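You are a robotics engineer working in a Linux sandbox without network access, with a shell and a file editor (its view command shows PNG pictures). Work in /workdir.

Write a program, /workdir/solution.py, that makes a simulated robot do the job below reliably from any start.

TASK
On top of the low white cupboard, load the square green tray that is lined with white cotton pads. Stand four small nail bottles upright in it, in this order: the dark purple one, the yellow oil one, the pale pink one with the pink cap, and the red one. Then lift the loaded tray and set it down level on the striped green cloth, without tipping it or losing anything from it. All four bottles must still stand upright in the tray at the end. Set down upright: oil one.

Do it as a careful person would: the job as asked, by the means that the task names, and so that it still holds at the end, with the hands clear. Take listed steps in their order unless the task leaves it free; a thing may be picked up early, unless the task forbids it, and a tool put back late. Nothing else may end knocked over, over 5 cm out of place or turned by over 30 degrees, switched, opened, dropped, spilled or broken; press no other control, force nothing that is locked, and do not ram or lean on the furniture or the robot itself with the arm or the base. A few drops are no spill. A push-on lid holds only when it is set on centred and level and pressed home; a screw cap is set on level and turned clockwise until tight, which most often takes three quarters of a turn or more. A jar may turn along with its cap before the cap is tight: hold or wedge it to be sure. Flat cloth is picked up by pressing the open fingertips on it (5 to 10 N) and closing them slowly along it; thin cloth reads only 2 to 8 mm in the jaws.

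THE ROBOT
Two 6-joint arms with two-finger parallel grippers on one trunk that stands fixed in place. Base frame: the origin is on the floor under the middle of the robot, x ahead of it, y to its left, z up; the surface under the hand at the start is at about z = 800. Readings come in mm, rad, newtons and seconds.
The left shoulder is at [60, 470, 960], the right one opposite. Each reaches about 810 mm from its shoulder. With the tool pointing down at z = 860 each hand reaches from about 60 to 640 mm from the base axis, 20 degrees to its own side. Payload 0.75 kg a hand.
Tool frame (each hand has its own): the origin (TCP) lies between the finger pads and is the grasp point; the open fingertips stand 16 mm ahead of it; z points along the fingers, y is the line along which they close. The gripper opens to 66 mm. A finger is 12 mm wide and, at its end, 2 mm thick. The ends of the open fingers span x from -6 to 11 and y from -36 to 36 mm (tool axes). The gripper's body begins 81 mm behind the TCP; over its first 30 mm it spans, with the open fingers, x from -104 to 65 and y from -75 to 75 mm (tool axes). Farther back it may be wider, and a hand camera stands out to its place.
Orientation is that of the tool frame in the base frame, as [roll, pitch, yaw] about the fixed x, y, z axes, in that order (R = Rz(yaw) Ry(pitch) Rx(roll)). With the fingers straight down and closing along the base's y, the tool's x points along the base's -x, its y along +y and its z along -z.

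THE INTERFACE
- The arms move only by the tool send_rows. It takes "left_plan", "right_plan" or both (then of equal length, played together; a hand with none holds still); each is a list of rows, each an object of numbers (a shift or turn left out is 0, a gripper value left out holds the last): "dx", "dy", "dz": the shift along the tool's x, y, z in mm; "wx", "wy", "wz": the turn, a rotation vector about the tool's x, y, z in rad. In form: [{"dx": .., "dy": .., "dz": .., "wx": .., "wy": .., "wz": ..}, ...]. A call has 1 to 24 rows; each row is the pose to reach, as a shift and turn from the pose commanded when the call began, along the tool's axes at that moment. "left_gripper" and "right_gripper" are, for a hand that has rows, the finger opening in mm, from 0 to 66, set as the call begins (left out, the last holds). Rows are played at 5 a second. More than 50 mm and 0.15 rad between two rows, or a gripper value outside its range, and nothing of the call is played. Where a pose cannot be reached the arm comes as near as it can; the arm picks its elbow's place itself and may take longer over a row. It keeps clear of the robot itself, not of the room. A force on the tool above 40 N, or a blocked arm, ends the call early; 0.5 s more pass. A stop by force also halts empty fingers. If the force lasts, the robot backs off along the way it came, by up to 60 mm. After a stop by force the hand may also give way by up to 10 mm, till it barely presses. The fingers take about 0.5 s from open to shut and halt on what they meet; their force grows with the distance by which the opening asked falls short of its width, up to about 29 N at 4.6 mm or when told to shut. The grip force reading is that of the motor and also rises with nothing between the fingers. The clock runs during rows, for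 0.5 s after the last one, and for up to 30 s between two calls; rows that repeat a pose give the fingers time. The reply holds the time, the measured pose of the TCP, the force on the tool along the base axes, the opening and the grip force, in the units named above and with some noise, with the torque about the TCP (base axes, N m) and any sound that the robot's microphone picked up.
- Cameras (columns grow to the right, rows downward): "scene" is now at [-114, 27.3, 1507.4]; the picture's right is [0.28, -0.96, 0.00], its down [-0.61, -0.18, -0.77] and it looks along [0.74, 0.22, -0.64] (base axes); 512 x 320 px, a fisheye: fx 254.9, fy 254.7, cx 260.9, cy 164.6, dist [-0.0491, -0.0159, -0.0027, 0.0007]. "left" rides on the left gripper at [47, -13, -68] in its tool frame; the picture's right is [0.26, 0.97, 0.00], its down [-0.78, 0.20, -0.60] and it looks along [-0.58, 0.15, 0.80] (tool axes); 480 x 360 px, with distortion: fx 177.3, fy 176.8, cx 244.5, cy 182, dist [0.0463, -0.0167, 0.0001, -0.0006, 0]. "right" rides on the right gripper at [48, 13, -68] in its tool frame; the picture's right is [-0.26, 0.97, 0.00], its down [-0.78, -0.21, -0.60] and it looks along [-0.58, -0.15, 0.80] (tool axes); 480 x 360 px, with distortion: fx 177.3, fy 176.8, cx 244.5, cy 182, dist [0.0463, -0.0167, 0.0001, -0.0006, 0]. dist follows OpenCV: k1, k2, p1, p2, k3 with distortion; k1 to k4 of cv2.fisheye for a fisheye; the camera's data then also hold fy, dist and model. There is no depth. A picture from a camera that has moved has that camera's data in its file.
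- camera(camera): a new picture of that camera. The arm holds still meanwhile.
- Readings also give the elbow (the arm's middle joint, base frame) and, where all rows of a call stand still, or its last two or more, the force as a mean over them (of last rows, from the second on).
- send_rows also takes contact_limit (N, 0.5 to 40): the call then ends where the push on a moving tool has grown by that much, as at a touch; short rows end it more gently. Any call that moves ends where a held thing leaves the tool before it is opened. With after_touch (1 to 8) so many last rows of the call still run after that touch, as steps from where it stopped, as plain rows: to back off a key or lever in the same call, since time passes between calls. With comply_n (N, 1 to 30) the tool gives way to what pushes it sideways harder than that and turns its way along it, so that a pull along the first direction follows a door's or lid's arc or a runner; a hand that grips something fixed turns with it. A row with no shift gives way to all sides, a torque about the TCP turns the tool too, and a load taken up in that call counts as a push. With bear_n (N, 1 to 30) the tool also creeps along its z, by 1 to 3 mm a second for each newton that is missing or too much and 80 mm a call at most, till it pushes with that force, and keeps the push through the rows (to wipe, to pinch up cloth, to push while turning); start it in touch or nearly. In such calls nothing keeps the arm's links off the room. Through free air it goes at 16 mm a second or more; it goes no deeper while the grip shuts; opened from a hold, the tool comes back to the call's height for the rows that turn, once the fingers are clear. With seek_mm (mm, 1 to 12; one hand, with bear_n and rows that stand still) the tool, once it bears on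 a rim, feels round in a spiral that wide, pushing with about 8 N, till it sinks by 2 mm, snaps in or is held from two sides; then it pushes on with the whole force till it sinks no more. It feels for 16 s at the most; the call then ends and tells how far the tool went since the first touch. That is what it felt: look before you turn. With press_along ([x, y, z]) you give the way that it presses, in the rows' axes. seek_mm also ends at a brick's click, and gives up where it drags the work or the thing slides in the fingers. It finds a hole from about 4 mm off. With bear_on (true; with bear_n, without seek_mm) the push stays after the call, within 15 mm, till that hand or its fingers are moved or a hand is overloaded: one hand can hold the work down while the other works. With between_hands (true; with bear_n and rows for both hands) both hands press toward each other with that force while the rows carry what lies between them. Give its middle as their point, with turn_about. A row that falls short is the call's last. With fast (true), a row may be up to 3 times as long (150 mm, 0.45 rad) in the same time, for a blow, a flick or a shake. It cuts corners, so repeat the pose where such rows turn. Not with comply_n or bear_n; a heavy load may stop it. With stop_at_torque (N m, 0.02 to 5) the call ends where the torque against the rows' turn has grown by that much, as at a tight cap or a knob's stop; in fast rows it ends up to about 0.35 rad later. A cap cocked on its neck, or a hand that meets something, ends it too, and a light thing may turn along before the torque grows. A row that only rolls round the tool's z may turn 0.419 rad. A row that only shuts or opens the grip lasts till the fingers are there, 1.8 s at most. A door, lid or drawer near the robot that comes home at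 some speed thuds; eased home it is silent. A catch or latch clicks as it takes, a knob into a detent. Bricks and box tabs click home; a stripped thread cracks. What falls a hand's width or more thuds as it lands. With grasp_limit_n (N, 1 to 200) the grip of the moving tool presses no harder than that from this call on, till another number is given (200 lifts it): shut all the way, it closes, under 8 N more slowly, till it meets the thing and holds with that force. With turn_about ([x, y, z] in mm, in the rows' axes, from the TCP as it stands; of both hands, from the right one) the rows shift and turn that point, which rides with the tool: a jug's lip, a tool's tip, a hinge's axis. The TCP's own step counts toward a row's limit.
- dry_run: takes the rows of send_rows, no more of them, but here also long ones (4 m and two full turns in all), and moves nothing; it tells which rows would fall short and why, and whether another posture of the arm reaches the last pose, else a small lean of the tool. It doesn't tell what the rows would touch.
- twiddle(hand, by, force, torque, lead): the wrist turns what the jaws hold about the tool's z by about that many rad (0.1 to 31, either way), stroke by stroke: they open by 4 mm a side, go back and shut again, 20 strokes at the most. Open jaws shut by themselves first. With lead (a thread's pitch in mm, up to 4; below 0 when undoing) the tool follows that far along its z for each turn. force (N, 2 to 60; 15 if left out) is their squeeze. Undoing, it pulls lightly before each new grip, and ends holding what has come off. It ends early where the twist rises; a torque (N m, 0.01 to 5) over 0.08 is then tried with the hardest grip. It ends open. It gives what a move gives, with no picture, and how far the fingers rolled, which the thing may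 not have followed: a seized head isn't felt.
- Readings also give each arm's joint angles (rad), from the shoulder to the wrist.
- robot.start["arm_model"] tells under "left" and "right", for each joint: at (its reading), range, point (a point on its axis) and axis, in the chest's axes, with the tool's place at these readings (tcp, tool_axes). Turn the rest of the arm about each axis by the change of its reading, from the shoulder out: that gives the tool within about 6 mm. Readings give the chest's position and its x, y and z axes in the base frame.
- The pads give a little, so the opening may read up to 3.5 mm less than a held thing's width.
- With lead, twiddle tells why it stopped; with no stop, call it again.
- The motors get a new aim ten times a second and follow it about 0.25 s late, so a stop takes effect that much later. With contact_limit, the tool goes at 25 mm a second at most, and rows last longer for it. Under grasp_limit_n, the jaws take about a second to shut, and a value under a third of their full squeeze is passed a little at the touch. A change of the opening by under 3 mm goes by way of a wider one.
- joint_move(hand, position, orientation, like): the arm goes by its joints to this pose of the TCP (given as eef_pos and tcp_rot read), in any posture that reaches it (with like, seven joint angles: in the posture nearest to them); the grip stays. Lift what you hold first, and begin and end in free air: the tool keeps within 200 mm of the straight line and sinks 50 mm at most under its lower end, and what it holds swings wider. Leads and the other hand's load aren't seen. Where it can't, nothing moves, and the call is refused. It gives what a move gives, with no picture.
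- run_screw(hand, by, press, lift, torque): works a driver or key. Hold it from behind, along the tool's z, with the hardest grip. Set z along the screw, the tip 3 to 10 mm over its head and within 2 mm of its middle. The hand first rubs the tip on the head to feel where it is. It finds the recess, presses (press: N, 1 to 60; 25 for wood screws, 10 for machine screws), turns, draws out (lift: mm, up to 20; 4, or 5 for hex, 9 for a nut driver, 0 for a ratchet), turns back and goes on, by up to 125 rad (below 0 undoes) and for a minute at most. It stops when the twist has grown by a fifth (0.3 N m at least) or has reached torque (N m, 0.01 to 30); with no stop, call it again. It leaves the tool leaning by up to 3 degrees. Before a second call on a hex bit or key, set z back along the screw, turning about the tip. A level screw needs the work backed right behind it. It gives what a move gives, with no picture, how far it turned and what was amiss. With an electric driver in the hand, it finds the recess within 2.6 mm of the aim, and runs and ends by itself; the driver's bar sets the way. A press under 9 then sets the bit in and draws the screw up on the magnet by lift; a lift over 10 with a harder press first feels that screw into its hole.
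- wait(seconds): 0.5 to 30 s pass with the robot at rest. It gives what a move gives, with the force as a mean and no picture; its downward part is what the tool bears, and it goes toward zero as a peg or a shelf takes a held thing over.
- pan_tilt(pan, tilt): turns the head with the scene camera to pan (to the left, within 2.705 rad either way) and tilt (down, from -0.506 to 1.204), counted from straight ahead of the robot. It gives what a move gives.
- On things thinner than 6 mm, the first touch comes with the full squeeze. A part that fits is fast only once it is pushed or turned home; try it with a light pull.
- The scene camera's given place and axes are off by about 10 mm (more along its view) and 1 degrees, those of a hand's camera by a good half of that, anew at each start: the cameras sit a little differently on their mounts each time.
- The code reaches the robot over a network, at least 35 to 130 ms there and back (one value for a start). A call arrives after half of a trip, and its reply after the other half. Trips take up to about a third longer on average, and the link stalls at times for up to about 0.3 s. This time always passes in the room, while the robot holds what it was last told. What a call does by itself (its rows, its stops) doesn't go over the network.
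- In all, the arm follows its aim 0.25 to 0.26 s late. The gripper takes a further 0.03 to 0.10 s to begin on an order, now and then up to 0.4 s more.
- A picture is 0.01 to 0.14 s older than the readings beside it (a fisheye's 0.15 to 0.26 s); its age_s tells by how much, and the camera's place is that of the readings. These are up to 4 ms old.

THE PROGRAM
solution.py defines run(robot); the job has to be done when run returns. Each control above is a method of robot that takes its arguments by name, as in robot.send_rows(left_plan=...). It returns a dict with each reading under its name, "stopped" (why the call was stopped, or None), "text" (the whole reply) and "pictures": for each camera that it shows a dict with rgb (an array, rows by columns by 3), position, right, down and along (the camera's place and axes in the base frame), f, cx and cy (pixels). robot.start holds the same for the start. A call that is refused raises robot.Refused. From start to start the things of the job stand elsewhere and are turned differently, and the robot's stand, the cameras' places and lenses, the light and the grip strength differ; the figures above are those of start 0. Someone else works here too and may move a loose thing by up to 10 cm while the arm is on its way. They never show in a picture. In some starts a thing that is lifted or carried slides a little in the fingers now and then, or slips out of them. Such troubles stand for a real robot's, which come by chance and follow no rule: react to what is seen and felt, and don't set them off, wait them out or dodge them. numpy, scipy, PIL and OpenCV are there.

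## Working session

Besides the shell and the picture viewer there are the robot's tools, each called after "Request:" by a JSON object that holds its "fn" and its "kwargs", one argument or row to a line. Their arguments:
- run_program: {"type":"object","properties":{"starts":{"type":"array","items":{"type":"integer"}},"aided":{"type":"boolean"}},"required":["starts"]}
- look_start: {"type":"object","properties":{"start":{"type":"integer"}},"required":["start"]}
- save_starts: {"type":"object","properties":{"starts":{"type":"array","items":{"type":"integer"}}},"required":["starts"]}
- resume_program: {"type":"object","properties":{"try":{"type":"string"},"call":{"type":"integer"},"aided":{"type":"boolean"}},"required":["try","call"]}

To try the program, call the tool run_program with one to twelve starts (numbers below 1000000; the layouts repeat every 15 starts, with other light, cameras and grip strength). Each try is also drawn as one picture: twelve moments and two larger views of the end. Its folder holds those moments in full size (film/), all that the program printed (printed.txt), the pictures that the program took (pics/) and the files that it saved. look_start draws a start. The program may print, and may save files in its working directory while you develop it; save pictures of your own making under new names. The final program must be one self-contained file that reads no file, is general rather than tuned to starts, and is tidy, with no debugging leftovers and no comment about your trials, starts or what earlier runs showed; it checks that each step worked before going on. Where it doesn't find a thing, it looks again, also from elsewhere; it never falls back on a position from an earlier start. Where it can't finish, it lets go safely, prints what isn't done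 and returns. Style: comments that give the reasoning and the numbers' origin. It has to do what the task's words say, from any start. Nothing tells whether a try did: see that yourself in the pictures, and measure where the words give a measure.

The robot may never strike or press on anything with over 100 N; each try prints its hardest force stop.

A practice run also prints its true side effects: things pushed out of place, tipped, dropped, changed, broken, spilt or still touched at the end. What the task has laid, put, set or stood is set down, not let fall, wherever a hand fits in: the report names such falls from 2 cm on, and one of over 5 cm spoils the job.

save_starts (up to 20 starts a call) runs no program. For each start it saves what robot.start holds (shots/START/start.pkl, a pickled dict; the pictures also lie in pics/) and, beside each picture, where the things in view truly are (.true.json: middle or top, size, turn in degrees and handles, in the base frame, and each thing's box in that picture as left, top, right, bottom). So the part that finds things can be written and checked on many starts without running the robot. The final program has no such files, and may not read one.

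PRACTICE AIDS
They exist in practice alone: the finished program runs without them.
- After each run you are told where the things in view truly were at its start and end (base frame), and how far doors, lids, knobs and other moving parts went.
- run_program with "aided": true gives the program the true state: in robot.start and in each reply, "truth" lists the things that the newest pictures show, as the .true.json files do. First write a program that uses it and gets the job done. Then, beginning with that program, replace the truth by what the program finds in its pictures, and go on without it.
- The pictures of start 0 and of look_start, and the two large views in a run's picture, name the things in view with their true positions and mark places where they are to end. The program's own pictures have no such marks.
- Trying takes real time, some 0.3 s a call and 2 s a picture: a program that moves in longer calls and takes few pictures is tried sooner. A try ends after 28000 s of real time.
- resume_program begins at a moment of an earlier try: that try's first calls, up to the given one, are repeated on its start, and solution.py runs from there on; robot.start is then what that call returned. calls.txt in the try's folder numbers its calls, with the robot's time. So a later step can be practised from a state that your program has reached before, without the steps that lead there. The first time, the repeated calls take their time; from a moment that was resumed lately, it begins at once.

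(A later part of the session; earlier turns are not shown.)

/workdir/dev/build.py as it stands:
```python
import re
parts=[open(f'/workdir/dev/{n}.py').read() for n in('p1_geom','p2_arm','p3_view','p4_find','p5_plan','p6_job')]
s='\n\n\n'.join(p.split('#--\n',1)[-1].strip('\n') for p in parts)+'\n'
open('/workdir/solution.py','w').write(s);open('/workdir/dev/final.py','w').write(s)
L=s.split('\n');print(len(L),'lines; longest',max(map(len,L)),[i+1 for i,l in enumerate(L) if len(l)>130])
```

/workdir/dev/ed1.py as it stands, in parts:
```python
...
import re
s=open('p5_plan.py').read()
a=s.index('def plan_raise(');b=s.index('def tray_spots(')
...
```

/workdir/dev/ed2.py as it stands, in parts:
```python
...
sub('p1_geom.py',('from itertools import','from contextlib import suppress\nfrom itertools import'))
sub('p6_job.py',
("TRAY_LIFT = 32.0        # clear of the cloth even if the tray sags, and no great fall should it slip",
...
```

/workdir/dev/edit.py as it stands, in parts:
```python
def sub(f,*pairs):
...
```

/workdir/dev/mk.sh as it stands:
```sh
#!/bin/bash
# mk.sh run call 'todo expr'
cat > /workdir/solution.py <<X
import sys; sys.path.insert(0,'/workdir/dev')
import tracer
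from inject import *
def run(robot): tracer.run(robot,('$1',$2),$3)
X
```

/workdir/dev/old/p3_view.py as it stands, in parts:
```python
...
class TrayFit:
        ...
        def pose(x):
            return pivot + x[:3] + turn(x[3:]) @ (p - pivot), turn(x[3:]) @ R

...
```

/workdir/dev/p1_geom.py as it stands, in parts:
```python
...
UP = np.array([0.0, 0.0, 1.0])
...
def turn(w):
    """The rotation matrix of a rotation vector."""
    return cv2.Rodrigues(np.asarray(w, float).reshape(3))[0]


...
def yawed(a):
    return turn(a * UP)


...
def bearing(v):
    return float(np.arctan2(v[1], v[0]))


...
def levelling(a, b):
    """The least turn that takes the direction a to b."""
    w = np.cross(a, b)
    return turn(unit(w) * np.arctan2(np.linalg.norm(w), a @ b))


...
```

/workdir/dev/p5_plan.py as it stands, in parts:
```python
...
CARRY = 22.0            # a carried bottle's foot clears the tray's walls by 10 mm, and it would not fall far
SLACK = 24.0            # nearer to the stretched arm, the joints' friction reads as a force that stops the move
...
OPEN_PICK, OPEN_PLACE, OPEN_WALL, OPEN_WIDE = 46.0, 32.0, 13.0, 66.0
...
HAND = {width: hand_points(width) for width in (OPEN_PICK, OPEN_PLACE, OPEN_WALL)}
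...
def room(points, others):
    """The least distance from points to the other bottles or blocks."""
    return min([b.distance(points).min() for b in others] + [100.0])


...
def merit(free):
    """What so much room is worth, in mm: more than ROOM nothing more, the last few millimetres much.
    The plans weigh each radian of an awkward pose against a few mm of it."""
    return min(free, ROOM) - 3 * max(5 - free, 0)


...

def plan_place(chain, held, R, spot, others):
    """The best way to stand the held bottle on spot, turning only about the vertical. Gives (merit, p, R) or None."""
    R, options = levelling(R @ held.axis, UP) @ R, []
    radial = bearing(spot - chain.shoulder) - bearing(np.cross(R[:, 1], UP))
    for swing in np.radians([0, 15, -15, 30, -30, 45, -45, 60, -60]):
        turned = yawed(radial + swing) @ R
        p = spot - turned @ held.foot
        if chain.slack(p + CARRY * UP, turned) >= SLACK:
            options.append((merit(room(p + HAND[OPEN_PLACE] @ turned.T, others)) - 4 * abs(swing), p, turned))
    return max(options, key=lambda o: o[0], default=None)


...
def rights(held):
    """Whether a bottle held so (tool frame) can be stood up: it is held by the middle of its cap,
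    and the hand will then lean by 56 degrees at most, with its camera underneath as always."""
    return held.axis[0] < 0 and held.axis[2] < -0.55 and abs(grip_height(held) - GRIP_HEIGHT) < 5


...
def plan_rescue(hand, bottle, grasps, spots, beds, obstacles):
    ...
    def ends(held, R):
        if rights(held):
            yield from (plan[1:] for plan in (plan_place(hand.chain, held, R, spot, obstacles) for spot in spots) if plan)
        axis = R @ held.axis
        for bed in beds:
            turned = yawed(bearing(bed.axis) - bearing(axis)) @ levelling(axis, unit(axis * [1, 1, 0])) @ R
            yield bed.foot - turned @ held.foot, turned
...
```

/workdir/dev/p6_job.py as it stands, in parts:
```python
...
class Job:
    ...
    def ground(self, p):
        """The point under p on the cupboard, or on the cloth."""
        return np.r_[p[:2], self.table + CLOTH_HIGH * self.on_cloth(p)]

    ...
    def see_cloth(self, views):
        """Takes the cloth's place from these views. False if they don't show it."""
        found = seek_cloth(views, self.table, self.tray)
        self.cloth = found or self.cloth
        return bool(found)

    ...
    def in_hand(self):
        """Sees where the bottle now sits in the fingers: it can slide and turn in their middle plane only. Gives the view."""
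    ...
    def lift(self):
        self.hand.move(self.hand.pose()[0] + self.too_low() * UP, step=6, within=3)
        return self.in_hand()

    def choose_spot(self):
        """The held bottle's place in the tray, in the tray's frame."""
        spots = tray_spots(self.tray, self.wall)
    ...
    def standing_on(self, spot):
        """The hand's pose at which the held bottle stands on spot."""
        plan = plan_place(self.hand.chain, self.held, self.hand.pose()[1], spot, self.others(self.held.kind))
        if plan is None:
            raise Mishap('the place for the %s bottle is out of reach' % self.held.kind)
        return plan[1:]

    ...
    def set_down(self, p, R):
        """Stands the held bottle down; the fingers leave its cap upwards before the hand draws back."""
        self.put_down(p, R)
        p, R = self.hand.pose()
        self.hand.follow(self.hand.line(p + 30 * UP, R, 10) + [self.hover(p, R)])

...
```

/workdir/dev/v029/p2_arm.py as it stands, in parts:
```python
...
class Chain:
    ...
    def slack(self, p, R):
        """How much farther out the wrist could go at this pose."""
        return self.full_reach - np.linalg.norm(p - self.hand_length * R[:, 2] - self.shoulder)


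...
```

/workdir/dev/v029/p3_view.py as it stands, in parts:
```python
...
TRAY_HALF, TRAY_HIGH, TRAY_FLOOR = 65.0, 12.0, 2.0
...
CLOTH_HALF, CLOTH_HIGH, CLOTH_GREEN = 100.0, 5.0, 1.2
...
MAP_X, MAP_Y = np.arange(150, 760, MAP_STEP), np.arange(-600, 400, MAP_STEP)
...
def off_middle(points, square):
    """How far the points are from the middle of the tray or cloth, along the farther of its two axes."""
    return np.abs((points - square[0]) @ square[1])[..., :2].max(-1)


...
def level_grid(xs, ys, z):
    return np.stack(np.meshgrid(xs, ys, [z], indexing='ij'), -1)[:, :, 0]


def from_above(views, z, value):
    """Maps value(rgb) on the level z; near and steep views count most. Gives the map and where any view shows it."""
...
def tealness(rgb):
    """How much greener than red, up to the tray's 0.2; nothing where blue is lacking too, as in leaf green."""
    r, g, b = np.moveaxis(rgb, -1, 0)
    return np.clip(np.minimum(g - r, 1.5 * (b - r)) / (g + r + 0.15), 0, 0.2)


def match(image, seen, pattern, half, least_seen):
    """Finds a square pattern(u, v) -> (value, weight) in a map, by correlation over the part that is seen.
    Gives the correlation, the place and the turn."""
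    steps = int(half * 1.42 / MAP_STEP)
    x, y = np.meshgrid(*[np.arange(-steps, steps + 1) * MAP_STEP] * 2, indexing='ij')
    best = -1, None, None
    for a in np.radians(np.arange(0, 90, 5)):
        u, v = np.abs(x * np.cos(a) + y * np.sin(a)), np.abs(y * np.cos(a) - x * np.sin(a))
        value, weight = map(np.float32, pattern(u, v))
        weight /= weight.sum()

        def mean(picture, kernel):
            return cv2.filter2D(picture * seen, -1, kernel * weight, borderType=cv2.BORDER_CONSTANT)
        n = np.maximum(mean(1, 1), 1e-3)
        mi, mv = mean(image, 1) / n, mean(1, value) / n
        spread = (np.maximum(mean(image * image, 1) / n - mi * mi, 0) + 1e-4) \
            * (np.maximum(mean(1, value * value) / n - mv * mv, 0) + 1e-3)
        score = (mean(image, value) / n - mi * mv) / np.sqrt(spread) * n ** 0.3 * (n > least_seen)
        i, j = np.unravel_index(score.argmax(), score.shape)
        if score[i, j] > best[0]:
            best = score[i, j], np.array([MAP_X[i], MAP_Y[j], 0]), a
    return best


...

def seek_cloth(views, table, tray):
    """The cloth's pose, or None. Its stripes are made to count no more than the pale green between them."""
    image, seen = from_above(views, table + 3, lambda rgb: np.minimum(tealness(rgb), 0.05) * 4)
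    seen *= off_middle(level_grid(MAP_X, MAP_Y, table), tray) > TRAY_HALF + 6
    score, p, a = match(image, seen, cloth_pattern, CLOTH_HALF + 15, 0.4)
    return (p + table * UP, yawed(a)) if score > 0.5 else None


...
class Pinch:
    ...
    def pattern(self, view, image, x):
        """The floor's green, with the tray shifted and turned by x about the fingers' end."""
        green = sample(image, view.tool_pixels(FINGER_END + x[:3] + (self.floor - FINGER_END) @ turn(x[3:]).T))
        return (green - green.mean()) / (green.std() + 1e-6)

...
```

```bash
cd /workdir/dev && cat an47.py an48.py an49.py; ls ../runs | tail -30; cat ../runs/035*/trace.txt | cut -c1-250
```

```text
from off import *
import time
run=sys.argv[1];j=job_at(run,int(sys.argv[2]));hand=j.hand
print(len(j.places),len(j.open_places()))
for kind in j.fallen():
    t=time.time()
    bottle, obstacles = j.bottles[kind], j.others(kind) + j.clutter
    grasps = fallen_grasps(hand.chain, bottle, obstacles, j.tray, j.ground(bottle.foot)[2] + TRAY_FLOOR)
    obstacles.append(Block(j.tray, TRAY_HALF, TRAY_HIGH))
    beds = plan_beds(hand, kind, j.open_places(), obstacles, j.cloth)
    plan = plan_rescue(hand, bottle, grasps[:150], j.spots_aside(kind), beds[:40], obstacles)
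    print(kind,len(grasps),len(beds),'aside',j.spots_aside(kind)[0],'%.1fs'%(time.time()-t))
    if plan:
        held=bottle.seen_from(*plan[1]);end=held.placed(*plan[2]);print('   w',plan[0],'z',plan[1][1][:,2],'h %.0f'%grip_height(held),'end',end.foot,end.axis,plan[2][1][:,2],np.degrees(hand.posture(*plan[1])),np.degrees(hand.posture(*plan[2])))
from off import *
j=job_at('034_start10010',319);hand=j.hand;kind='purple'
bottle, obstacles = j.bottles[kind], j.others(kind) + j.clutter
grasps = fallen_grasps(hand.chain, bottle, obstacles, j.tray, j.ground(bottle.foot)[2] + TRAY_FLOOR)
for i,(w,p,R) in enumerate(grasps):
    h=bottle.seen_from(p,R)
    if rights(h):print(i,w,R[:,2],h.axis,room(p+HAND[w]@R.T,obstacles),hand.chain.slack(p,R),hand.chain.slack(p+60*UP,R),can_lift(hand,p,R))
R=pointing(bearing(bottle.axis),-RAISE_LEAN);p=bottle.at(60)-R@PAD
print(hand.chain.slack(p,R),hand.chain.slack(p+60*UP,R),[room(p+HAND[32]@R.T,[o]) for o in obstacles],(p+HAND[32]@R.T)[:,2].min()-j.table)
from off import *
run='035_start10010';j=job_at(run,423);hand=j.hand;sh=hand.chain.shoulder
for lean in(42,48,54):
  for r in(480,560,620,700):
    out=[]
    for sw in(0,25,50,75):
        R=pointing(.9+np.radians(sw),np.radians(lean));p=np.r_[sh[:2],j.table+60]+r*heading(.9)-R@PAD
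        qs=[hand.posture(p+z*UP,R) for z in(0,90)];out.append(' '.join('  -  ' if q is None else '%3d/%3d'%tuple(np.degrees(q[3:5])) for q in qs))
    print(lean,r,' | '.join(out))
cs=cams(run,424,454);V=[vw(j,run,c) for c in cs[3:9]]
for n in range(1,5):
    image, seen = from_above(V[:n], j.table + 3, lambda rgb: np.minimum(tealness(rgb), 0.05) * 4)
    seen *= off_middle(level_grid(MAP_X, MAP_Y, j.table), j.tray) > TRAY_HALF + 6
    print(n,match(image, seen, cloth_pattern, CLOTH_HALF + 15, 0.4))
    if n==1:m=cv2.resize(np.dstack([image*1200*seen,image*1200*seen,60*(1-seen)]).astype(np.uint8),(480,360))
sheet([pic(v) for v in V[:3]]+[m],4)
018_start15
018_start17
019_start15
020_start17
021_start17
022_start17
023_start17
024_start17
025_start17
026_start17
027_start15
028_start22
028_start23
029_start1001
029_start10010
029_start2002
029_start3003
029_start4004
029_start5005
029_start6006
029_start7007
029_start8008
029_start9009
030_start10010
031_start10010
032_start10010
033_start10010
033_start9009
034_start10010
035_start10010
2 278s free_hand
45 391s survey tray (-6.5,0.3,0.0) cloth (-1.0,3.0,0.0) (-19.7,-18.0,20.9) (-19.0,-16.9,29.0) (-8.2,-22.2,31.2) (-16.6,-20.0,18.5) 0 ['purple', 'oil', 'pink', 'red'] [] true (435.0,-18.0,800.0) tilt 0 yaw -106.0
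52 411s take_fallen purple tool (24.0,0.0,14.3) err (-18.0,-20.0,18.9) tilt 86.0 true (482.0,-14.0,796.0) tilt 87 yaw -44.0 w 27.8
65 449s move_fallen purple True (411.3,-233.5,814.9) (-85.4,52.1,-0.3) true (417.0,-236.0,795.0) tilt 93 yaw 67.0
73 471s take_fallen purple tool (52.1,0.0,47.4) err (15.7,-11.5,21.4) tilt 90.2 true (419.0,-234.0,796.0) tilt 93 yaw 63.0 w 17.0
85 499s move_fallen purple True (407.7,-232.8,815.0) (-83.9,54.3,0.3) true (413.0,-235.0,795.0) tilt 94 yaw 65.0
85 right_up MISHAP the purple bottle still lies
85 499s free_hand
92 512s survey tray (-6.3,0.4,0.0) cloth (-1.0,3.0,0.0) (14.0,-9.8,22.9) (-17.4,-19.5,29.0) (-9.5,-21.4,29.4) (-16.9,-20.0,19.6) 0 ['purple', 'oil', 'pink', 'red'] [] true (435.0,-18.0,800.0) tilt 0 yaw -106.0
100 531s take_fallen oil tool (17.5,0.0,-1.5) err (-17.6,-19.0,28.8) tilt 105.0 true (495.0,53.0,798.0) tilt 106 yaw -16.0 w 28.2
117 583s move_fallen oil True (368.4,-315.0,815.4) (43.9,-89.8,-1.6) true (373.0,-316.0,795.0) tilt 93 yaw -150.0
128 610s take_fallen oil tool (52.7,-0.0,45.6) err (-16.6,24.2,23.3) tilt 91.1 true (374.0,-315.0,795.0) tilt 93 yaw -149.0 w 17.0
141 637s move_fallen oil True (371.6,-319.4,816.2) (47.1,-88.2,-1.9) true (377.0,-320.0,795.0) tilt 93 yaw -147.0
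141 right_up MISHAP the oil bottle still lies
141 637s free_hand
157 670s survey tray (-6.2,0.6,0.0) cloth (-1.0,3.0,0.0) (14.2,-9.4,23.6) (-17.8,20.4,25.3) (-9.2,-21.4,28.1) (-17.3,-19.6,20.2) 0 ['purple', 'oil', 'pink', 'red'] [] true (435.0,-18.0,800.0) tilt 0 yaw -106.0
164 692s take_fallen pink tool (17.2,0.0,0.3) err (-8.7,-21.6,28.1) tilt 93.5 true (392.0,7.0,794.0) tilt 88 yaw -178.0 w 28.8
190 768s move_fallen pink True (493.8,-315.4,809.7) (-18.5,-97.2,14.6) true (498.0,-316.0,795.0) tilt 93 yaw -10.0
200 795s take_fallen pink tool (45.8,0.0,51.6) err (-0.3,25.3,14.6) tilt 81.7 true (498.0,-316.0,795.0) tilt 93 yaw -10.0 w 17.3
206 817s in_hand pink tool (48.0,0.0,52.4) err (-3.4,7.0,-3.4) tilt 0.3 true (538.0,-8.0,854.0) tilt 12 yaw 171.0 w 17.3
213 830s move_fallen pink True (527.7,-8.8,820.3) (-0.4,-0.1,100.0) true (534.0,-11.0,800.0) tilt 0 yaw 172.0
213 830s free_hand
228 860s survey tray (-6.7,0.6,0.0) cloth (-1.0,3.0,0.0) (14.2,-8.8,23.9) (-17.3,20.8,23.2) (-4.4,1.9,-0.6) (-17.5,-19.5,20.8) 0 ['purple', 'oil', 'red'] [] true (436.0,-18.0,800.0) tilt 0 yaw -106.0
234 880s take_fallen red tool (58.2,0.0,-17.5) err (-16.8,-19.6,20.6) tilt 83.0 true (428.0,38.0,796.0) tilt 82 yaw -42.0 w 16.6
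249 928s move_fallen red True (490.1,-244.5,814.7) (-35.1,-93.6,-2.9) true (496.0,-246.0,795.0) tilt 94 yaw 175.0
257 950s take_fallen red tool (52.4,0.0,45.6) err (0.8,23.0,22.8) tilt 91.7 true (495.0,-245.0,795.0) tilt 94 yaw 171.0 w 16.6
271 982s move_fallen red True (484.5,-245.2,814.1) (-34.2,-94.0,-1.8) true (490.0,-246.0,795.0) tilt 94 yaw 175.0
271 right_up MISHAP the red bottle still lies
271 982s free_hand
299 1051s survey tray (-6.5,0.8,0.0) cloth (-1.0,3.0,0.0) (14.3,-10.9,20.7) (-17.6,20.4,24.6) (-5.0,1.6,-0.2) (0.9,22.5,24.5) 0 ['purple', 'oil', 'red'] [] true (436.0,-20.0,800.0) tilt 0 yaw -106.0
309 1081s take_fallen purple tool (51.4,0.0,47.1) err (16.4,-12.4,20.4) tilt 89.3 true (414.0,-234.0,796.0) tilt 94 yaw 63.0 w 17.0
322 1111s move_fallen purple True (384.3,-209.8,814.4) (-88.0,47.4,1.3) true (390.0,-212.0,796.0) tilt 93 yaw 68.0
332 1137s take_fallen purple tool (52.4,0.0,46.2) err (16.7,-10.5,20.8) tilt 89.3 true (391.0,-211.0,796.0) tilt 93 yaw 65.0 w 16.6
344 1163s move_fallen purple True (384.1,-208.8,814.4) (-87.6,48.2,1.0) true (389.0,-211.0,795.0) tilt 94 yaw 71.0
344 right_up MISHAP the purple bottle still lies
344 1163s free_hand
374 1235s survey tray (-6.6,0.5,0.0) cloth (-2.0,6.0,0.0) (15.4,-10.1,18.6) (-17.2,20.7,23.4) (-5.1,1.1,-0.2) (1.0,22.5,24.9) 0 ['purple', 'oil', 'red'] [] true (436.0,-20.0,800.0) tilt 0 yaw -106.0
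384 1261s take_fallen oil tool (51.8,-0.0,43.9) err (-17.5,23.3,24.0) tilt 92.2 true (377.0,-319.0,795.0) tilt 93 yaw -144.0 w 17.3
399 1293s move_fallen oil True (370.6,-320.7,816.3) (44.9,-89.4,-1.6) true (375.0,-321.0,796.0) tilt 93 yaw -149.0
408 1317s take_fallen oil tool (51.5,-0.0,45.4) err (-16.4,24.2,22.8) tilt 91.0 true (376.0,-321.0,796.0) tilt 93 yaw -148.0 w 17.0
423 1348s move_fallen oil True (371.1,-319.3,816.1) (46.9,-88.3,-1.1) true (376.0,-320.0,795.0) tilt 93 yaw -146.0
423 right_up MISHAP the oil bottle still lies
423 1348s free_hand
454 1422s survey tray (-6.6,0.4,0.0) cloth (-25.0,294.0,0.0) (15.3,-10.1,19.7) (-17.4,20.4,22.8) (-5.1,1.2,-0.2) (0.9,22.4,24.9) 0 ['purple', 'oil', 'red'] [] true (436.0,-20.0,800.0) tilt 0 yaw -106.0
466 1452s take_fallen red tool (44.3,0.0,51.6) err (-1.2,23.1,23.9) tilt 93.7 true (490.0,-246.0,796.0) tilt 94 yaw 169.0 w 17.0
472 1476s in_hand red tool (49.1,0.0,52.7) err (-5.9,-0.4,-2.3) tilt 0.5 true (397.0,95.0,846.0) tilt 3 yaw -102.0 w 17.0
481 1492s move_fallen red True (390.8,98.6,820.2) (3.2,5.1,99.8) true (397.0,98.0,800.0) tilt 0 yaw -101.0
481 1492s free_hand
514 1569s survey tray (-6.2,0.9,5.0) cloth (-1.0,6.0,0.0) (15.4,-10.6,19.5) (-18.3,19.9,24.9) (-5.6,0.9,-0.2) (-8.7,0.3,-1.6) 0 ['purple', 'oil'] [] true (436.0,-20.0,800.0) tilt 0 yaw -106.0
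523 1594s take_fallen oil tool (46.9,0.0,52.1) err (-17.7,22.4,25.6) tilt 94.0 true (376.0,-319.0,796.0) tilt 93 yaw -143.0 w 17.0
529 1616s in_hand oil tool (50.1,-0.0,53.0) err (-9.2,1.8,-2.3) tilt 1.4 true (516.0,68.0,899.0) tilt 2 yaw -78.0 w 17.0
537 1633s move_fallen oil True (513.3,72.1,820.1) (-0.8,0.2,100.0) true (520.0,71.0,800.0) tilt 0 yaw -78.0
537 1633s free_hand
550 1659s survey tray (-6.7,0.5,0.0) cloth (-4.0,3.0,0.0) (15.0,-10.9,20.7) (-4.3,1.9,-0.7) (-5.8,1.3,-0.3) (-7.7,1.6,-2.4) 0 ['purple'] [] true (436.0,-20.0,800.0) tilt 0 yaw -106.0
561 1689s take_fallen purple tool (52.2,0.0,48.3) err (16.3,-11.3,20.4) tilt 89.3 true (391.0,-210.0,796.0) tilt 93 yaw 68.0 w 17.0
574 1718s move_fallen purple True (409.0,-231.9,815.1) (-83.7,54.7,1.8) true (415.0,-233.0,796.0) tilt 93 yaw 63.0
581 1739s take_fallen purple tool (52.2,0.0,49.8) err (15.5,-12.5,21.1) tilt 89.1 true (416.0,-232.0,796.0) tilt 92 yaw 60.0 w 17.0
593 1766s move_fallen purple True (408.7,-233.9,814.9) (-83.1,55.6,1.2) true (414.0,-235.0,795.0) tilt 93 yaw 63.0
593 right_up MISHAP the purple bottle still lies
593 1766s free_hand
606 1794s survey tray (-6.6,0.5,0.0) cloth (-1.0,3.0,0.0) (14.8,-11.7,20.0) (-3.8,2.3,-0.6) (-5.9,1.5,-0.2) (-7.1,2.3,-2.4) 0 ['purple'] [] true (436.0,-20.0,800.0) tilt 0 yaw -106.0
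616 1822s take_fallen purple tool (51.8,0.0,48.5) err (16.3,-12.3,19.8) tilt 88.8 true (416.0,-234.0,796.0) tilt 93 yaw 60.0 w 17.0
630 1852s move_fallen purple True (407.7,-233.7,814.7) (-82.6,56.4,1.3) true (413.0,-235.0,795.0) tilt 94 yaw 63.0
639 1876s take_fallen purple tool (52.1,0.0,47.5) err (15.2,-12.9,20.8) tilt 89.3 true (415.0,-234.0,796.0) tilt 94 yaw 62.0 w 16.6
651 1904s move_fallen purple True (409.0,-232.2,815.3) (-84.3,53.9,-0.1) true (414.0,-234.0,795.0) tilt 93 yaw 64.0
651 right_up MISHAP the purple bottle still lies
651 1904s free_hand
RESULT ['the purple bottle is not stood in the tray', 'the oil bottle is not stood in the tray', 'the pink bottle is not stood in the tray', 'the red bottle is not stood in the tray', 'the loaded tray is not set down on the cloth'] True
```

```bash
cd /workdir/dev && time python3 an49.py
```

```text
42 480   -     0/ 18 |  69/ 23  43/ 32 |  57/ 46  47/ 55 |  46/ 67  43/ 76
42 560   -     0/ 24 |  53/ 26  36/ 36 |  50/ 50  43/ 59 |  43/ 74  42/ 84
42 620   0/ 17   0/ 31 |  41/ 31  31/ 42 |  44/ 56  39/ 65 |   -     -  
42 700   0/ 32   0/ 46 |  28/ 45  23/ 59 |   -     -   |   -     -  
48 480   -     -   |  91/ 25  60/ 30 |  66/ 48  56/ 55 |  52/ 69  49/ 78
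48 560   -     0/ 14 |  74/ 25  50/ 32 |  60/ 50  52/ 57 |  49/ 75  48/ 84
48 620   -     0/ 20 |  59/ 27  42/ 36 |  54/ 54  48/ 62 |   -     -  
48 700   0/ 21   0/ 33 |  40/ 37  31/ 47 |   -     -   |   -     -  
54 480   -     -   |   -    78/ 29 |  75/ 51  65/ 56 |  57/ 72  54/ 80
54 560   -     -   |  94/ 27  68/ 29 |  69/ 52  61/ 57 |  55/ 77  54/ 84
54 620   -     -   |  79/ 27  58/ 31 |  63/ 54  56/ 60 |   -     -  
54 700   -     0/ 22 |  55/ 31  42/ 39 |   -     -   |   -     -  
1 (np.float32(0.51102763), array([402.,  42.,   0.]), np.float64(0.0))
2 (np.float32(0.493039), array([ 426., -246.,    0.]), np.float64(0.0))
3 (np.float32(0.5343053), array([ 423., -249.,    0.]), np.float64(0.0))
4 (np.float32(0.5750726), array([ 423., -249.,    0.]), np.float64(0.0))
real	0m3.003s
user	0m2.979s
sys	0m0.197s
```

```bash
cd /workdir/dev && cat edit.py && python3 - <<'E'
from edit import sub
sub('p5_plan.py',
('''def plan_place(chain, held, R, spot, others):
    """The best way to stand the held bottle on spot, turning only about the vertical. Gives (merit, p, R) or None."""
    R, options = levelling(R @ held.axis, UP) @ R, []
    radial = bearing(spot - chain.shoulder) - bearing(np.cross(R[:, 1], UP))
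    for swing in np.radians([0, 15, -15, 30, -30, 45, -45, 60, -60]):
        turned = yawed(radial + swing) @ R
        p = spot - turned @ held.foot
        if chain.slack(p + CARRY * UP, turned) >= SLACK:
            options.append((merit(room(p + HAND[OPEN_PLACE] @ turned.T, others)) - 4 * abs(swing), p, turned))
    return max(options, key=lambda o: o[0], default=None)
''','''def standing_poses(chain, held, R, spot):
    """The hand's poses within reach at which the held bottle stands on spot, as (swing from the arm's line, p, R)."""
    R = levelling(R @ held.axis, UP) @ R
    radial = bearing(spot - chain.shoulder) - bearing(np.cross(R[:, 1], UP))
    for swing in np.radians([0, 15, -15, 30, -30, 45, -45, 60, -60]):
        turned = yawed(radial + swing) @ R
        p = spot - turned @ held.foot
        if chain.slack(p + CARRY * UP, turned) >= SLACK:
            yield swing, p, turned


def plan_place(chain, held, R, spot, others):
    """The best way to stand the held bottle on spot. Gives (merit, p, R) or None."""
    options = [(merit(room(p + HAND[OPEN_PLACE] @ turned.T, others)) - 4 * abs(swing), p, turned)
               for swing, p, turned in standing_poses(chain, held, R, spot)]
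    return max(options, key=lambda o: o[0], default=None)
'''),
('''            yield from (plan[1:] for plan in (plan_place(hand.chain, held, R, spot, obstacles) for spot in spots) if plan)
''','''            yield from (pose[1:] for spot in spots for pose in standing_poses(hand.chain, held, R, spot))
'''))
sub('p6_job.py',
('''            self.in_hand()
            self.set_down(*self.standing_on(self.ground(end.foot)))
''','''            self.in_hand()
            R = levelling(R @ self.held.axis, UP) @ R
            self.set_down(self.ground(end.foot) - R @ self.held.foot, R)
'''),
('found = seek_cloth(views, self.table, self.tray)','found = seek_cloth(views, self.table, self.tray, self.cloth)'))
sub('p3_view.py',
('''def match(image, seen, pattern, half, least_seen):
    """Finds a square pattern(u, v) -> (value, weight) in a map, by correlation over the part that is seen.
    Gives the correlation, the place and the turn."""''','''def match(image, seen, pattern, half, least_seen, allowed=True):
    """Finds a square pattern(u, v) -> (value, weight) in a map, by correlation over the part that is seen,
    with its middle where allowed. Gives the correlation, the place and the turn."""'''),
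('* n ** 0.3 * (n > least_seen)','* n ** 0.3 * (n > least_seen) * allowed'),
('''def seek_cloth(views, table, tray):
    """The cloth's pose, or None. Its stripes are made to count no more than the pale green between them."""
    image, seen = from_above(views, table + 3, lambda rgb: np.minimum(tealness(rgb), 0.05) * 4)
    seen *= off_middle(level_grid(MAP_X, MAP_Y, table), tray) > TRAY_HALF + 6
    score, p, a = match(image, seen, cloth_pattern, CLOTH_HALF + 15, 0.4)
''','''def seek_cloth(views, table, tray, was):
    """The cloth's pose, or None. Its stripes are made to count no more than the pale green between them.
    If it was seen before, it can have been moved by 100 mm since, and is sought a little farther than that."""
    image, seen = from_above(views, table + 3, lambda rgb: np.minimum(tealness(rgb), 0.05) * 4)
    grid = level_grid(MAP_X, MAP_Y, table)
    seen *= off_middle(grid, tray) > TRAY_HALF + 6
    score, p, a = match(image, seen, cloth_pattern, CLOTH_HALF + 15, 0.4, was is None or off_middle(grid, was) < 130)
'''))
E
for c in 45 65 117 249 344; do echo == $c; python3 an47.py 035_start10010 $c; done
```

```text
def sub(f,*pairs):
    s=open(f).read()
    for a,b in pairs:
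        if isinstance(a,tuple):
            i=s.index(a[0]);j=s.index(a[1],i) if a[1] else len(s);s=s[:i]+b+s[j:]
        else:
            assert a in s,(f,a);s=s.replace(a,b)
    open(f,'w').write(s)
== 45
122 56
purple 72 196 aside [534.  -96.  797.6] 1.0s
   w 46.0 z [ 0.37  0.   -0.93] h 17 end [ 427.44 -249.63  817.26] [-0.84  0.55  0.01] [ 0.05  0.33 -0.94] [ 53.47  53.39  51.65 -19.25  63.06   2.76] [  25.56   19.46  113.37   26.3    38.99 -143.17]
oil 11 196 aside [534.  -96.  797.6] 0.9s
   w 32.0 z [ 0.4   0.63 -0.67] h 60 end [ 428.   -248.73  817.6 ] [-0.85  0.53 -0.  ] [-0.76  0.47 -0.45] [ 49.58  57.17  55.91  17.96  20.16 -22.5 ] [  17.99   49.9    79.38   43.96   99.35 -143.13]
pink 223 197 aside [534.  -96.  797.6] 1.1s
   w 46.0 z [ 0.03  0.41 -0.91] h 16 end [ 428.   -248.73  817.6 ] [-0.85  0.53 -0.  ] [-0.43  0.27 -0.86] [ 50.15  38.71  80.23  20.62  43.14 130.83] [20.95 37.37 86.03 24.42 77.26 43.02]
red 136 196 aside [ 390.  -120.   797.6] 0.9s
   w 32.0 z [ 0.43  0.25 -0.87] h 60 end [ 426.51 -251.    816.71] [-0.82  0.57  0.01] [-0.07  0.4  -0.92] [ 59.88  55.51  48.81 -18.67  51.01   0.12] [  27.7    19.51  115.15   34.2    42.95 -147.79]
== 65
122 56
purple 593 196 aside [534.  -96.  797.6] 1.4s
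   w 32.0 z [ 0.5  -0.31 -0.81] h 60 end [534.  -96.  797.6] [0. 0. 1.] [ 0.8   0.12 -0.59] [ 56.87  25.68 112.08 -47.96  52.36 -58.08] [ 48.65  36.55  90.38 -79.46  32.26 104.03]
oil 48 37 aside [534.    0.  797.6] 0.5s
   w 46.0 z [ 0.21  0.56 -0.8 ] h 16 end [ 359.03 -297.04  817.72] [ 0.42 -0.91 -0.01] [ 0.45 -0.65 -0.62] [ 46.69  52.69  57.33  22.9   37.61 -22.44] [ 53.91  27.38 118.13 -52.88  68.74 156.83]
pink 224 37 aside [534.  -24.  797.6] 0.6s
   w 46.0 z [ 0.03  0.41 -0.91] h 16 end [ 358.42 -297.34  817.6 ] [ 0.46 -0.89 -0.  ] [ 0.23 -0.45 -0.86] [ 50.15  38.71  80.23  20.62  43.14 130.83] [ 45.17  20.57 117.4  -34.8   57.5  -49.13]
red 138 37 aside [534.  -24.  797.6] 0.6s
   w 32.0 z [ 0.43  0.25 -0.87] h 60 end [ 360.86 -296.16  816.71] [ 0.42 -0.91  0.01] [-0.14 -0.38 -0.92] [ 59.88  55.51  48.81 -18.67  51.01   0.12] [ 28.49  24.93 105.6  -16.31  68.76  97.14]
== 117
122 56
purple 653 99 aside [534.  -96.  797.6] 1.2s
   w 32.0 z [ 0.49 -0.32 -0.81] h 60 end [534.  -96.  797.6] [0. 0. 1.] [ 0.81  0.12 -0.58] [ 57.43  26.21 111.   -46.73  53.91 -57.23] [ 48.72  36.58  90.58 -80.45  32.37 105.03]
oil 615 36 aside [534.    0.  797.6] 1.0s
   w 32.0 z [-0.26  0.53 -0.81] h 60 end [534.    0.  797.6] [0. 0. 1.] [ 0.41  0.71 -0.57] [  1.05  25.14 113.12  36.37  64.04  42.11] [ 39.78  43.24  77.8   71.03  17.19 -82.06]
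pink 229 12 aside [534.    0.  797.6] 0.5s
   w 46.0 z [ 0.03  0.41 -0.91] h 16 end [ 463.01 -295.53  817.6 ] [-0.06 -1.   -0.  ] [-0.03 -0.48 -0.88] [ 50.47  38.67  80.62  20.15  42.36 132.47] [ 32.86  38.14  83.88 -23.46  77.15 -44.47]
red 200 12 aside [462.   96.  797.6] 0.5s
   w 32.0 z [ 0.18  0.37 -0.91] h 60 end [ 463.01 -295.53  817.6 ] [-0.06 -1.    0.  ] [-0.02 -0.27 -0.96] [ 53.83  54.66  49.33   5.2   52.4  167.51] [ 23.7   28.81  96.87 -15.87  62.62 -54.47]
== 249
122 55
purple 687 35 aside [534.  -96.  797.6] 1.0s
   w 32.0 z [ 0.5  -0.31 -0.81] h 60 end [534.  -96.  797.6] [0. 0. 1.] [ 0.81  0.12 -0.57] [ 57.48  25.93 111.51 -47.2   53.32 -57.52] [ 48.87  36.65  91.03 -82.71  32.64 107.3 ]
oil 518 22 aside [486.   72.  797.6] 1.1s
   w 32.0 z [-0.29  0.51 -0.81] h 60 end [486.   72.  797.6] [0. 0. 1.] [ 0.33  0.76 -0.56] [  1.19  26.8  109.98  34.16  66.71  40.76] [ 46.94  46.99  71.12  65.95  17.99 -76.35]
red 391 11 aside [390.   96.  797.6] 0.9s
   w 32.0 z [ 0.21  0.55 -0.81] h 60 end [390.   96.  797.6] [0. 0. 1.] [ 0.22  0.8  -0.56] [ 10.83  24.92 113.58  58.64  36.04  73.99] [ 54.55  40.99  82.71  82.01  16.72 -93.45]
== 344
122 55
purple 590 32 aside [534.  -96.  797.6] 1.0s
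   w 32.0 z [ 0.51 -0.28 -0.81] h 60 end [534.  -96.  797.6] [0. 0. 1.] [ 0.48  0.64 -0.6 ] [ 62.22  25.71 112.04 -46.85  53.75 -56.5 ] [  32.74   33.22   96.3    93.82   16.4  -106.63]
oil 563 26 aside [486.   72.  797.6] 1.0s
   w 32.0 z [-0.38  0.64 -0.67] h 60 end [486.   72.  797.6] [0. 0. 1.] [ 0.44  0.56 -0.71] [ -2.66  33.21 105.74  39.94  76.22  34.49] [51.84 48.05 62.61 -0.   24.36 -0.04]
red 457 19 aside [390.   96.  797.6] 0.8s
   w 32.0 z [ 0.24  0.7  -0.67] h 60 end [390.   96.  797.6] [0. 0. 1.] [ 0.36  0.62 -0.7 ] [  6.06  27.57 117.61  79.36  43.44  48.94] [59.76 40.95 76.48 -0.   17.19 -0.04]
```

```bash
cd /workdir/dev && python3 - <<'E'
from edit import sub
sub('p5_plan.py',
('''        if rights(held):
            yield from (pose[1:] for spot in spots for pose in standing_poses(hand.chain, held, R, spot))
''','''        for spot in spots if rights(held) else ():
            # Best with the fingers pointing ahead: the low wrist is then well bent, and far from the things at the back.
            yield from sorted((pose[1:] for pose in standing_poses(hand.chain, held, R, spot)), key=lambda pose: -pose[1][0, 2])
'''))
E
for c in 117 249 344; do echo == $c; python3 an47.py 035_start10010 $c | grep -B1 "0. 0. 1."; done; ./mk.sh 033_start10010 152 'after_stop()'
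```

```text
== 117
== 249
oil 518 22 aside [486.   72.  797.6] 1.0s
   w 32.0 z [-0.29  0.51 -0.81] h 60 end [486.   72.  797.6] [0. 0. 1.] [ 0.82  0.1  -0.56] [  1.19  26.8  109.98  34.16  66.71  40.76] [ 64.    60.44  44.34 -58.55  54.74  84.21]
red 391 11 aside [390.   96.  797.6] 1.0s
   w 32.0 z [ 0.21  0.55 -0.81] h 60 end [390.   96.  797.6] [0. 0. 1.] [ 0.8   0.21 -0.56] [ 10.83  24.92 113.58  58.64  36.04  73.99] [ 72.6   51.58  61.77 -63.76  51.16  93.72]
== 344
oil 563 26 aside [486.   72.  797.6] 1.1s
   w 32.0 z [-0.38  0.64 -0.67] h 60 end [486.   72.  797.6] [0. 0. 1.] [ 0.66  0.26 -0.71] [ -2.66  33.21 105.74  39.94  76.22  34.49] [ 59.23  54.13  50.79 -38.52  43.56  58.34]
red 457 19 aside [390.   96.  797.6] 0.8s
   w 32.0 z [ 0.24  0.7  -0.67] h 60 end [390.   96.  797.6] [0. 0. 1.] [ 0.69  0.18 -0.7 ] [  6.06  27.57 117.61  79.36  43.44  48.94] [ 70.48  52.3   54.57 -46.6   54.03  77.68]
```

Request:
{"fn": "resume_program", "kwargs": {
  "try": "029_start10010",
  "call": 152,
  "aided": true
}}

```text
start 10010: the program ran to its end; ended at 1300 s after 456 calls; force stops 0; side effects: none; picture: runs/036_start10010/film.png
truly, at the start (base frame, mm): plum polish bottle middle [545.0, -90.0, 823.0], turned -90.0 degrees; pad tray top [431.0, -25.0, 804.0], turned -107.0 degrees; cuticle oil bottle middle [545.0, 10.0, 823.0], turned -90.0 degrees; pink gel bottle middle [500.0, 100.0, 823.0], turned -90.0 degrees; red polish bottle middle [390.0, 110.0, 823.0], turned -90.0 degrees; cotton pad tray middle [431.0, -25.0, 806.0], turned -107.0 degrees; small terry cloth middle [427.0, -252.0, 803.0], its own corners [[328.0, -148.0, 803.0], [322.0, -346.0, 803.0], [521.0, -352.0, 803.0], [527.0, -155.0, 803.0]], 100%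 lying open; red polish brush middle [390.0, 110.0, 841.0], turned -90.0 degrees; spray bottle trigger middle [363.0, 310.0, 1025.0], turned to -0.0 degrees (shut 0.0, open 20.0); pink gel brush middle [500.0, 100.0, 841.0], turned -90.0 degrees; cotton pad middle [414.0, 8.0, 802.0], its own corners [[399.0, 43.0, 802.0], [383.0, -4.0, 802.0], [428.0, -27.0, 802.0], [444.0, 20.0, 802.0]], 100% lying open; cotton pad middle [397.0, -50.0, 802.0], its own corners [[380.0, -15.0, 802.0], [367.0, -63.0, 802.0], [413.0, -84.0, 802.0], [427.0, -35.0, 802.0]], 100% lying open; spray bottle middle [400.0, 310.0, 935.0], turned 0.0 degrees; cotton pad middle [455.0, -66.0, 802.0], its own corners [[435.0, -34.0, 802.0], [426.0, -83.0, 802.0], [475.0, -99.0, 802.0], [483.0, -49.0, 802.0]], 100% lying open; plum polish brush middle [545.0, -90.0, 841.0], turned -90.0 degrees; cuticle oil brush middle [545.0, 10.0, 841.0], turned -90.0 degrees
truly, at the end (base frame, mm): plum polish bottle middle [465.0, -266.0, 830.0], turned -141.0 degrees; pad tray top [429.0, -245.0, 809.0], turned -89.0 degrees; cuticle oil bottle middle [458.0, -213.0, 830.0], turned -99.0 degrees; pink gel bottle middle [390.0, -263.0, 830.0], turned -173.0 degrees; red polish bottle middle [396.0, -212.0, 830.0], turned -121.0 degrees; cotton pad tray middle [429.0, -245.0, 811.0], turned -89.0 degrees; small terry cloth middle [428.0, -252.0, 803.0], its own corners [[328.0, -149.0, 803.0], [323.0, -345.0, 803.0], [521.0, -352.0, 803.0], [527.0, -155.0, 803.0]], 100% lying open; pink gel brush middle [390.0, -263.0, 848.0], turned -173.0 degrees; red polish brush middle [396.0, -212.0, 848.0], turned -121.0 degrees; plum polish brush middle [465.0, -266.0, 848.0], turned -141.0 degrees; cuticle oil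 brush middle [458.0, -213.0, 848.0], turned -99.0 degrees; cotton pad middle [404.0, -285.0, 808.0], its own corners [[374.0, -262.0, 807.0], [384.0, -309.0, 808.0], [434.0, -307.0, 807.0], [425.0, -261.0, 807.0]], 100% lying open; spray bottle middle [400.0, 310.0, 935.0], turned 0.0 degrees; cotton pad middle [404.0, -232.0, 807.0], its own corners [[379.0, -203.0, 807.0], [378.0, -253.0, 807.0], [429.0, -260.0, 807.0], [428.0, -210.0, 807.0]], 100% lying open; cotton pad middle [461.0, -284.0, 808.0], its own corners [[432.0, -260.0, 807.0], [440.0, -308.0, 810.0], [490.0, -307.0, 808.0], [482.0, -259.0, 807.0]], 100% lying open; cotton pad middle [461.0, -222.0, 807.0], its own corners [[433.0, -195.0, 807.0], [438.0, -246.0, 807.0], [489.0, -248.0, 807.0], [483.0, -197.0, 807.0]], 100% lying open
truly, parts that move: spray bottle trigger turns from 0 (shut) to 20 (open) degrees: -0 at the start, -0 to -0 on the way, -0 at the end; body lotion pump bottle pump slides from 0 (shut) to 13 (open) mm: -0 at the start, -0 to -0 on the way, -0 at the end
A step failed: the right arm was stopped: stopped in row 12 (right hand): the held thing left the tool; the commanded pose is now the measured one.
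A step failed: the right arm was stopped: stopped in row 12 (right hand): the held thing left the tool; the commanded pose is now the measured one.
The four bottles stand in the tray, and the tray stands on the cloth.
```

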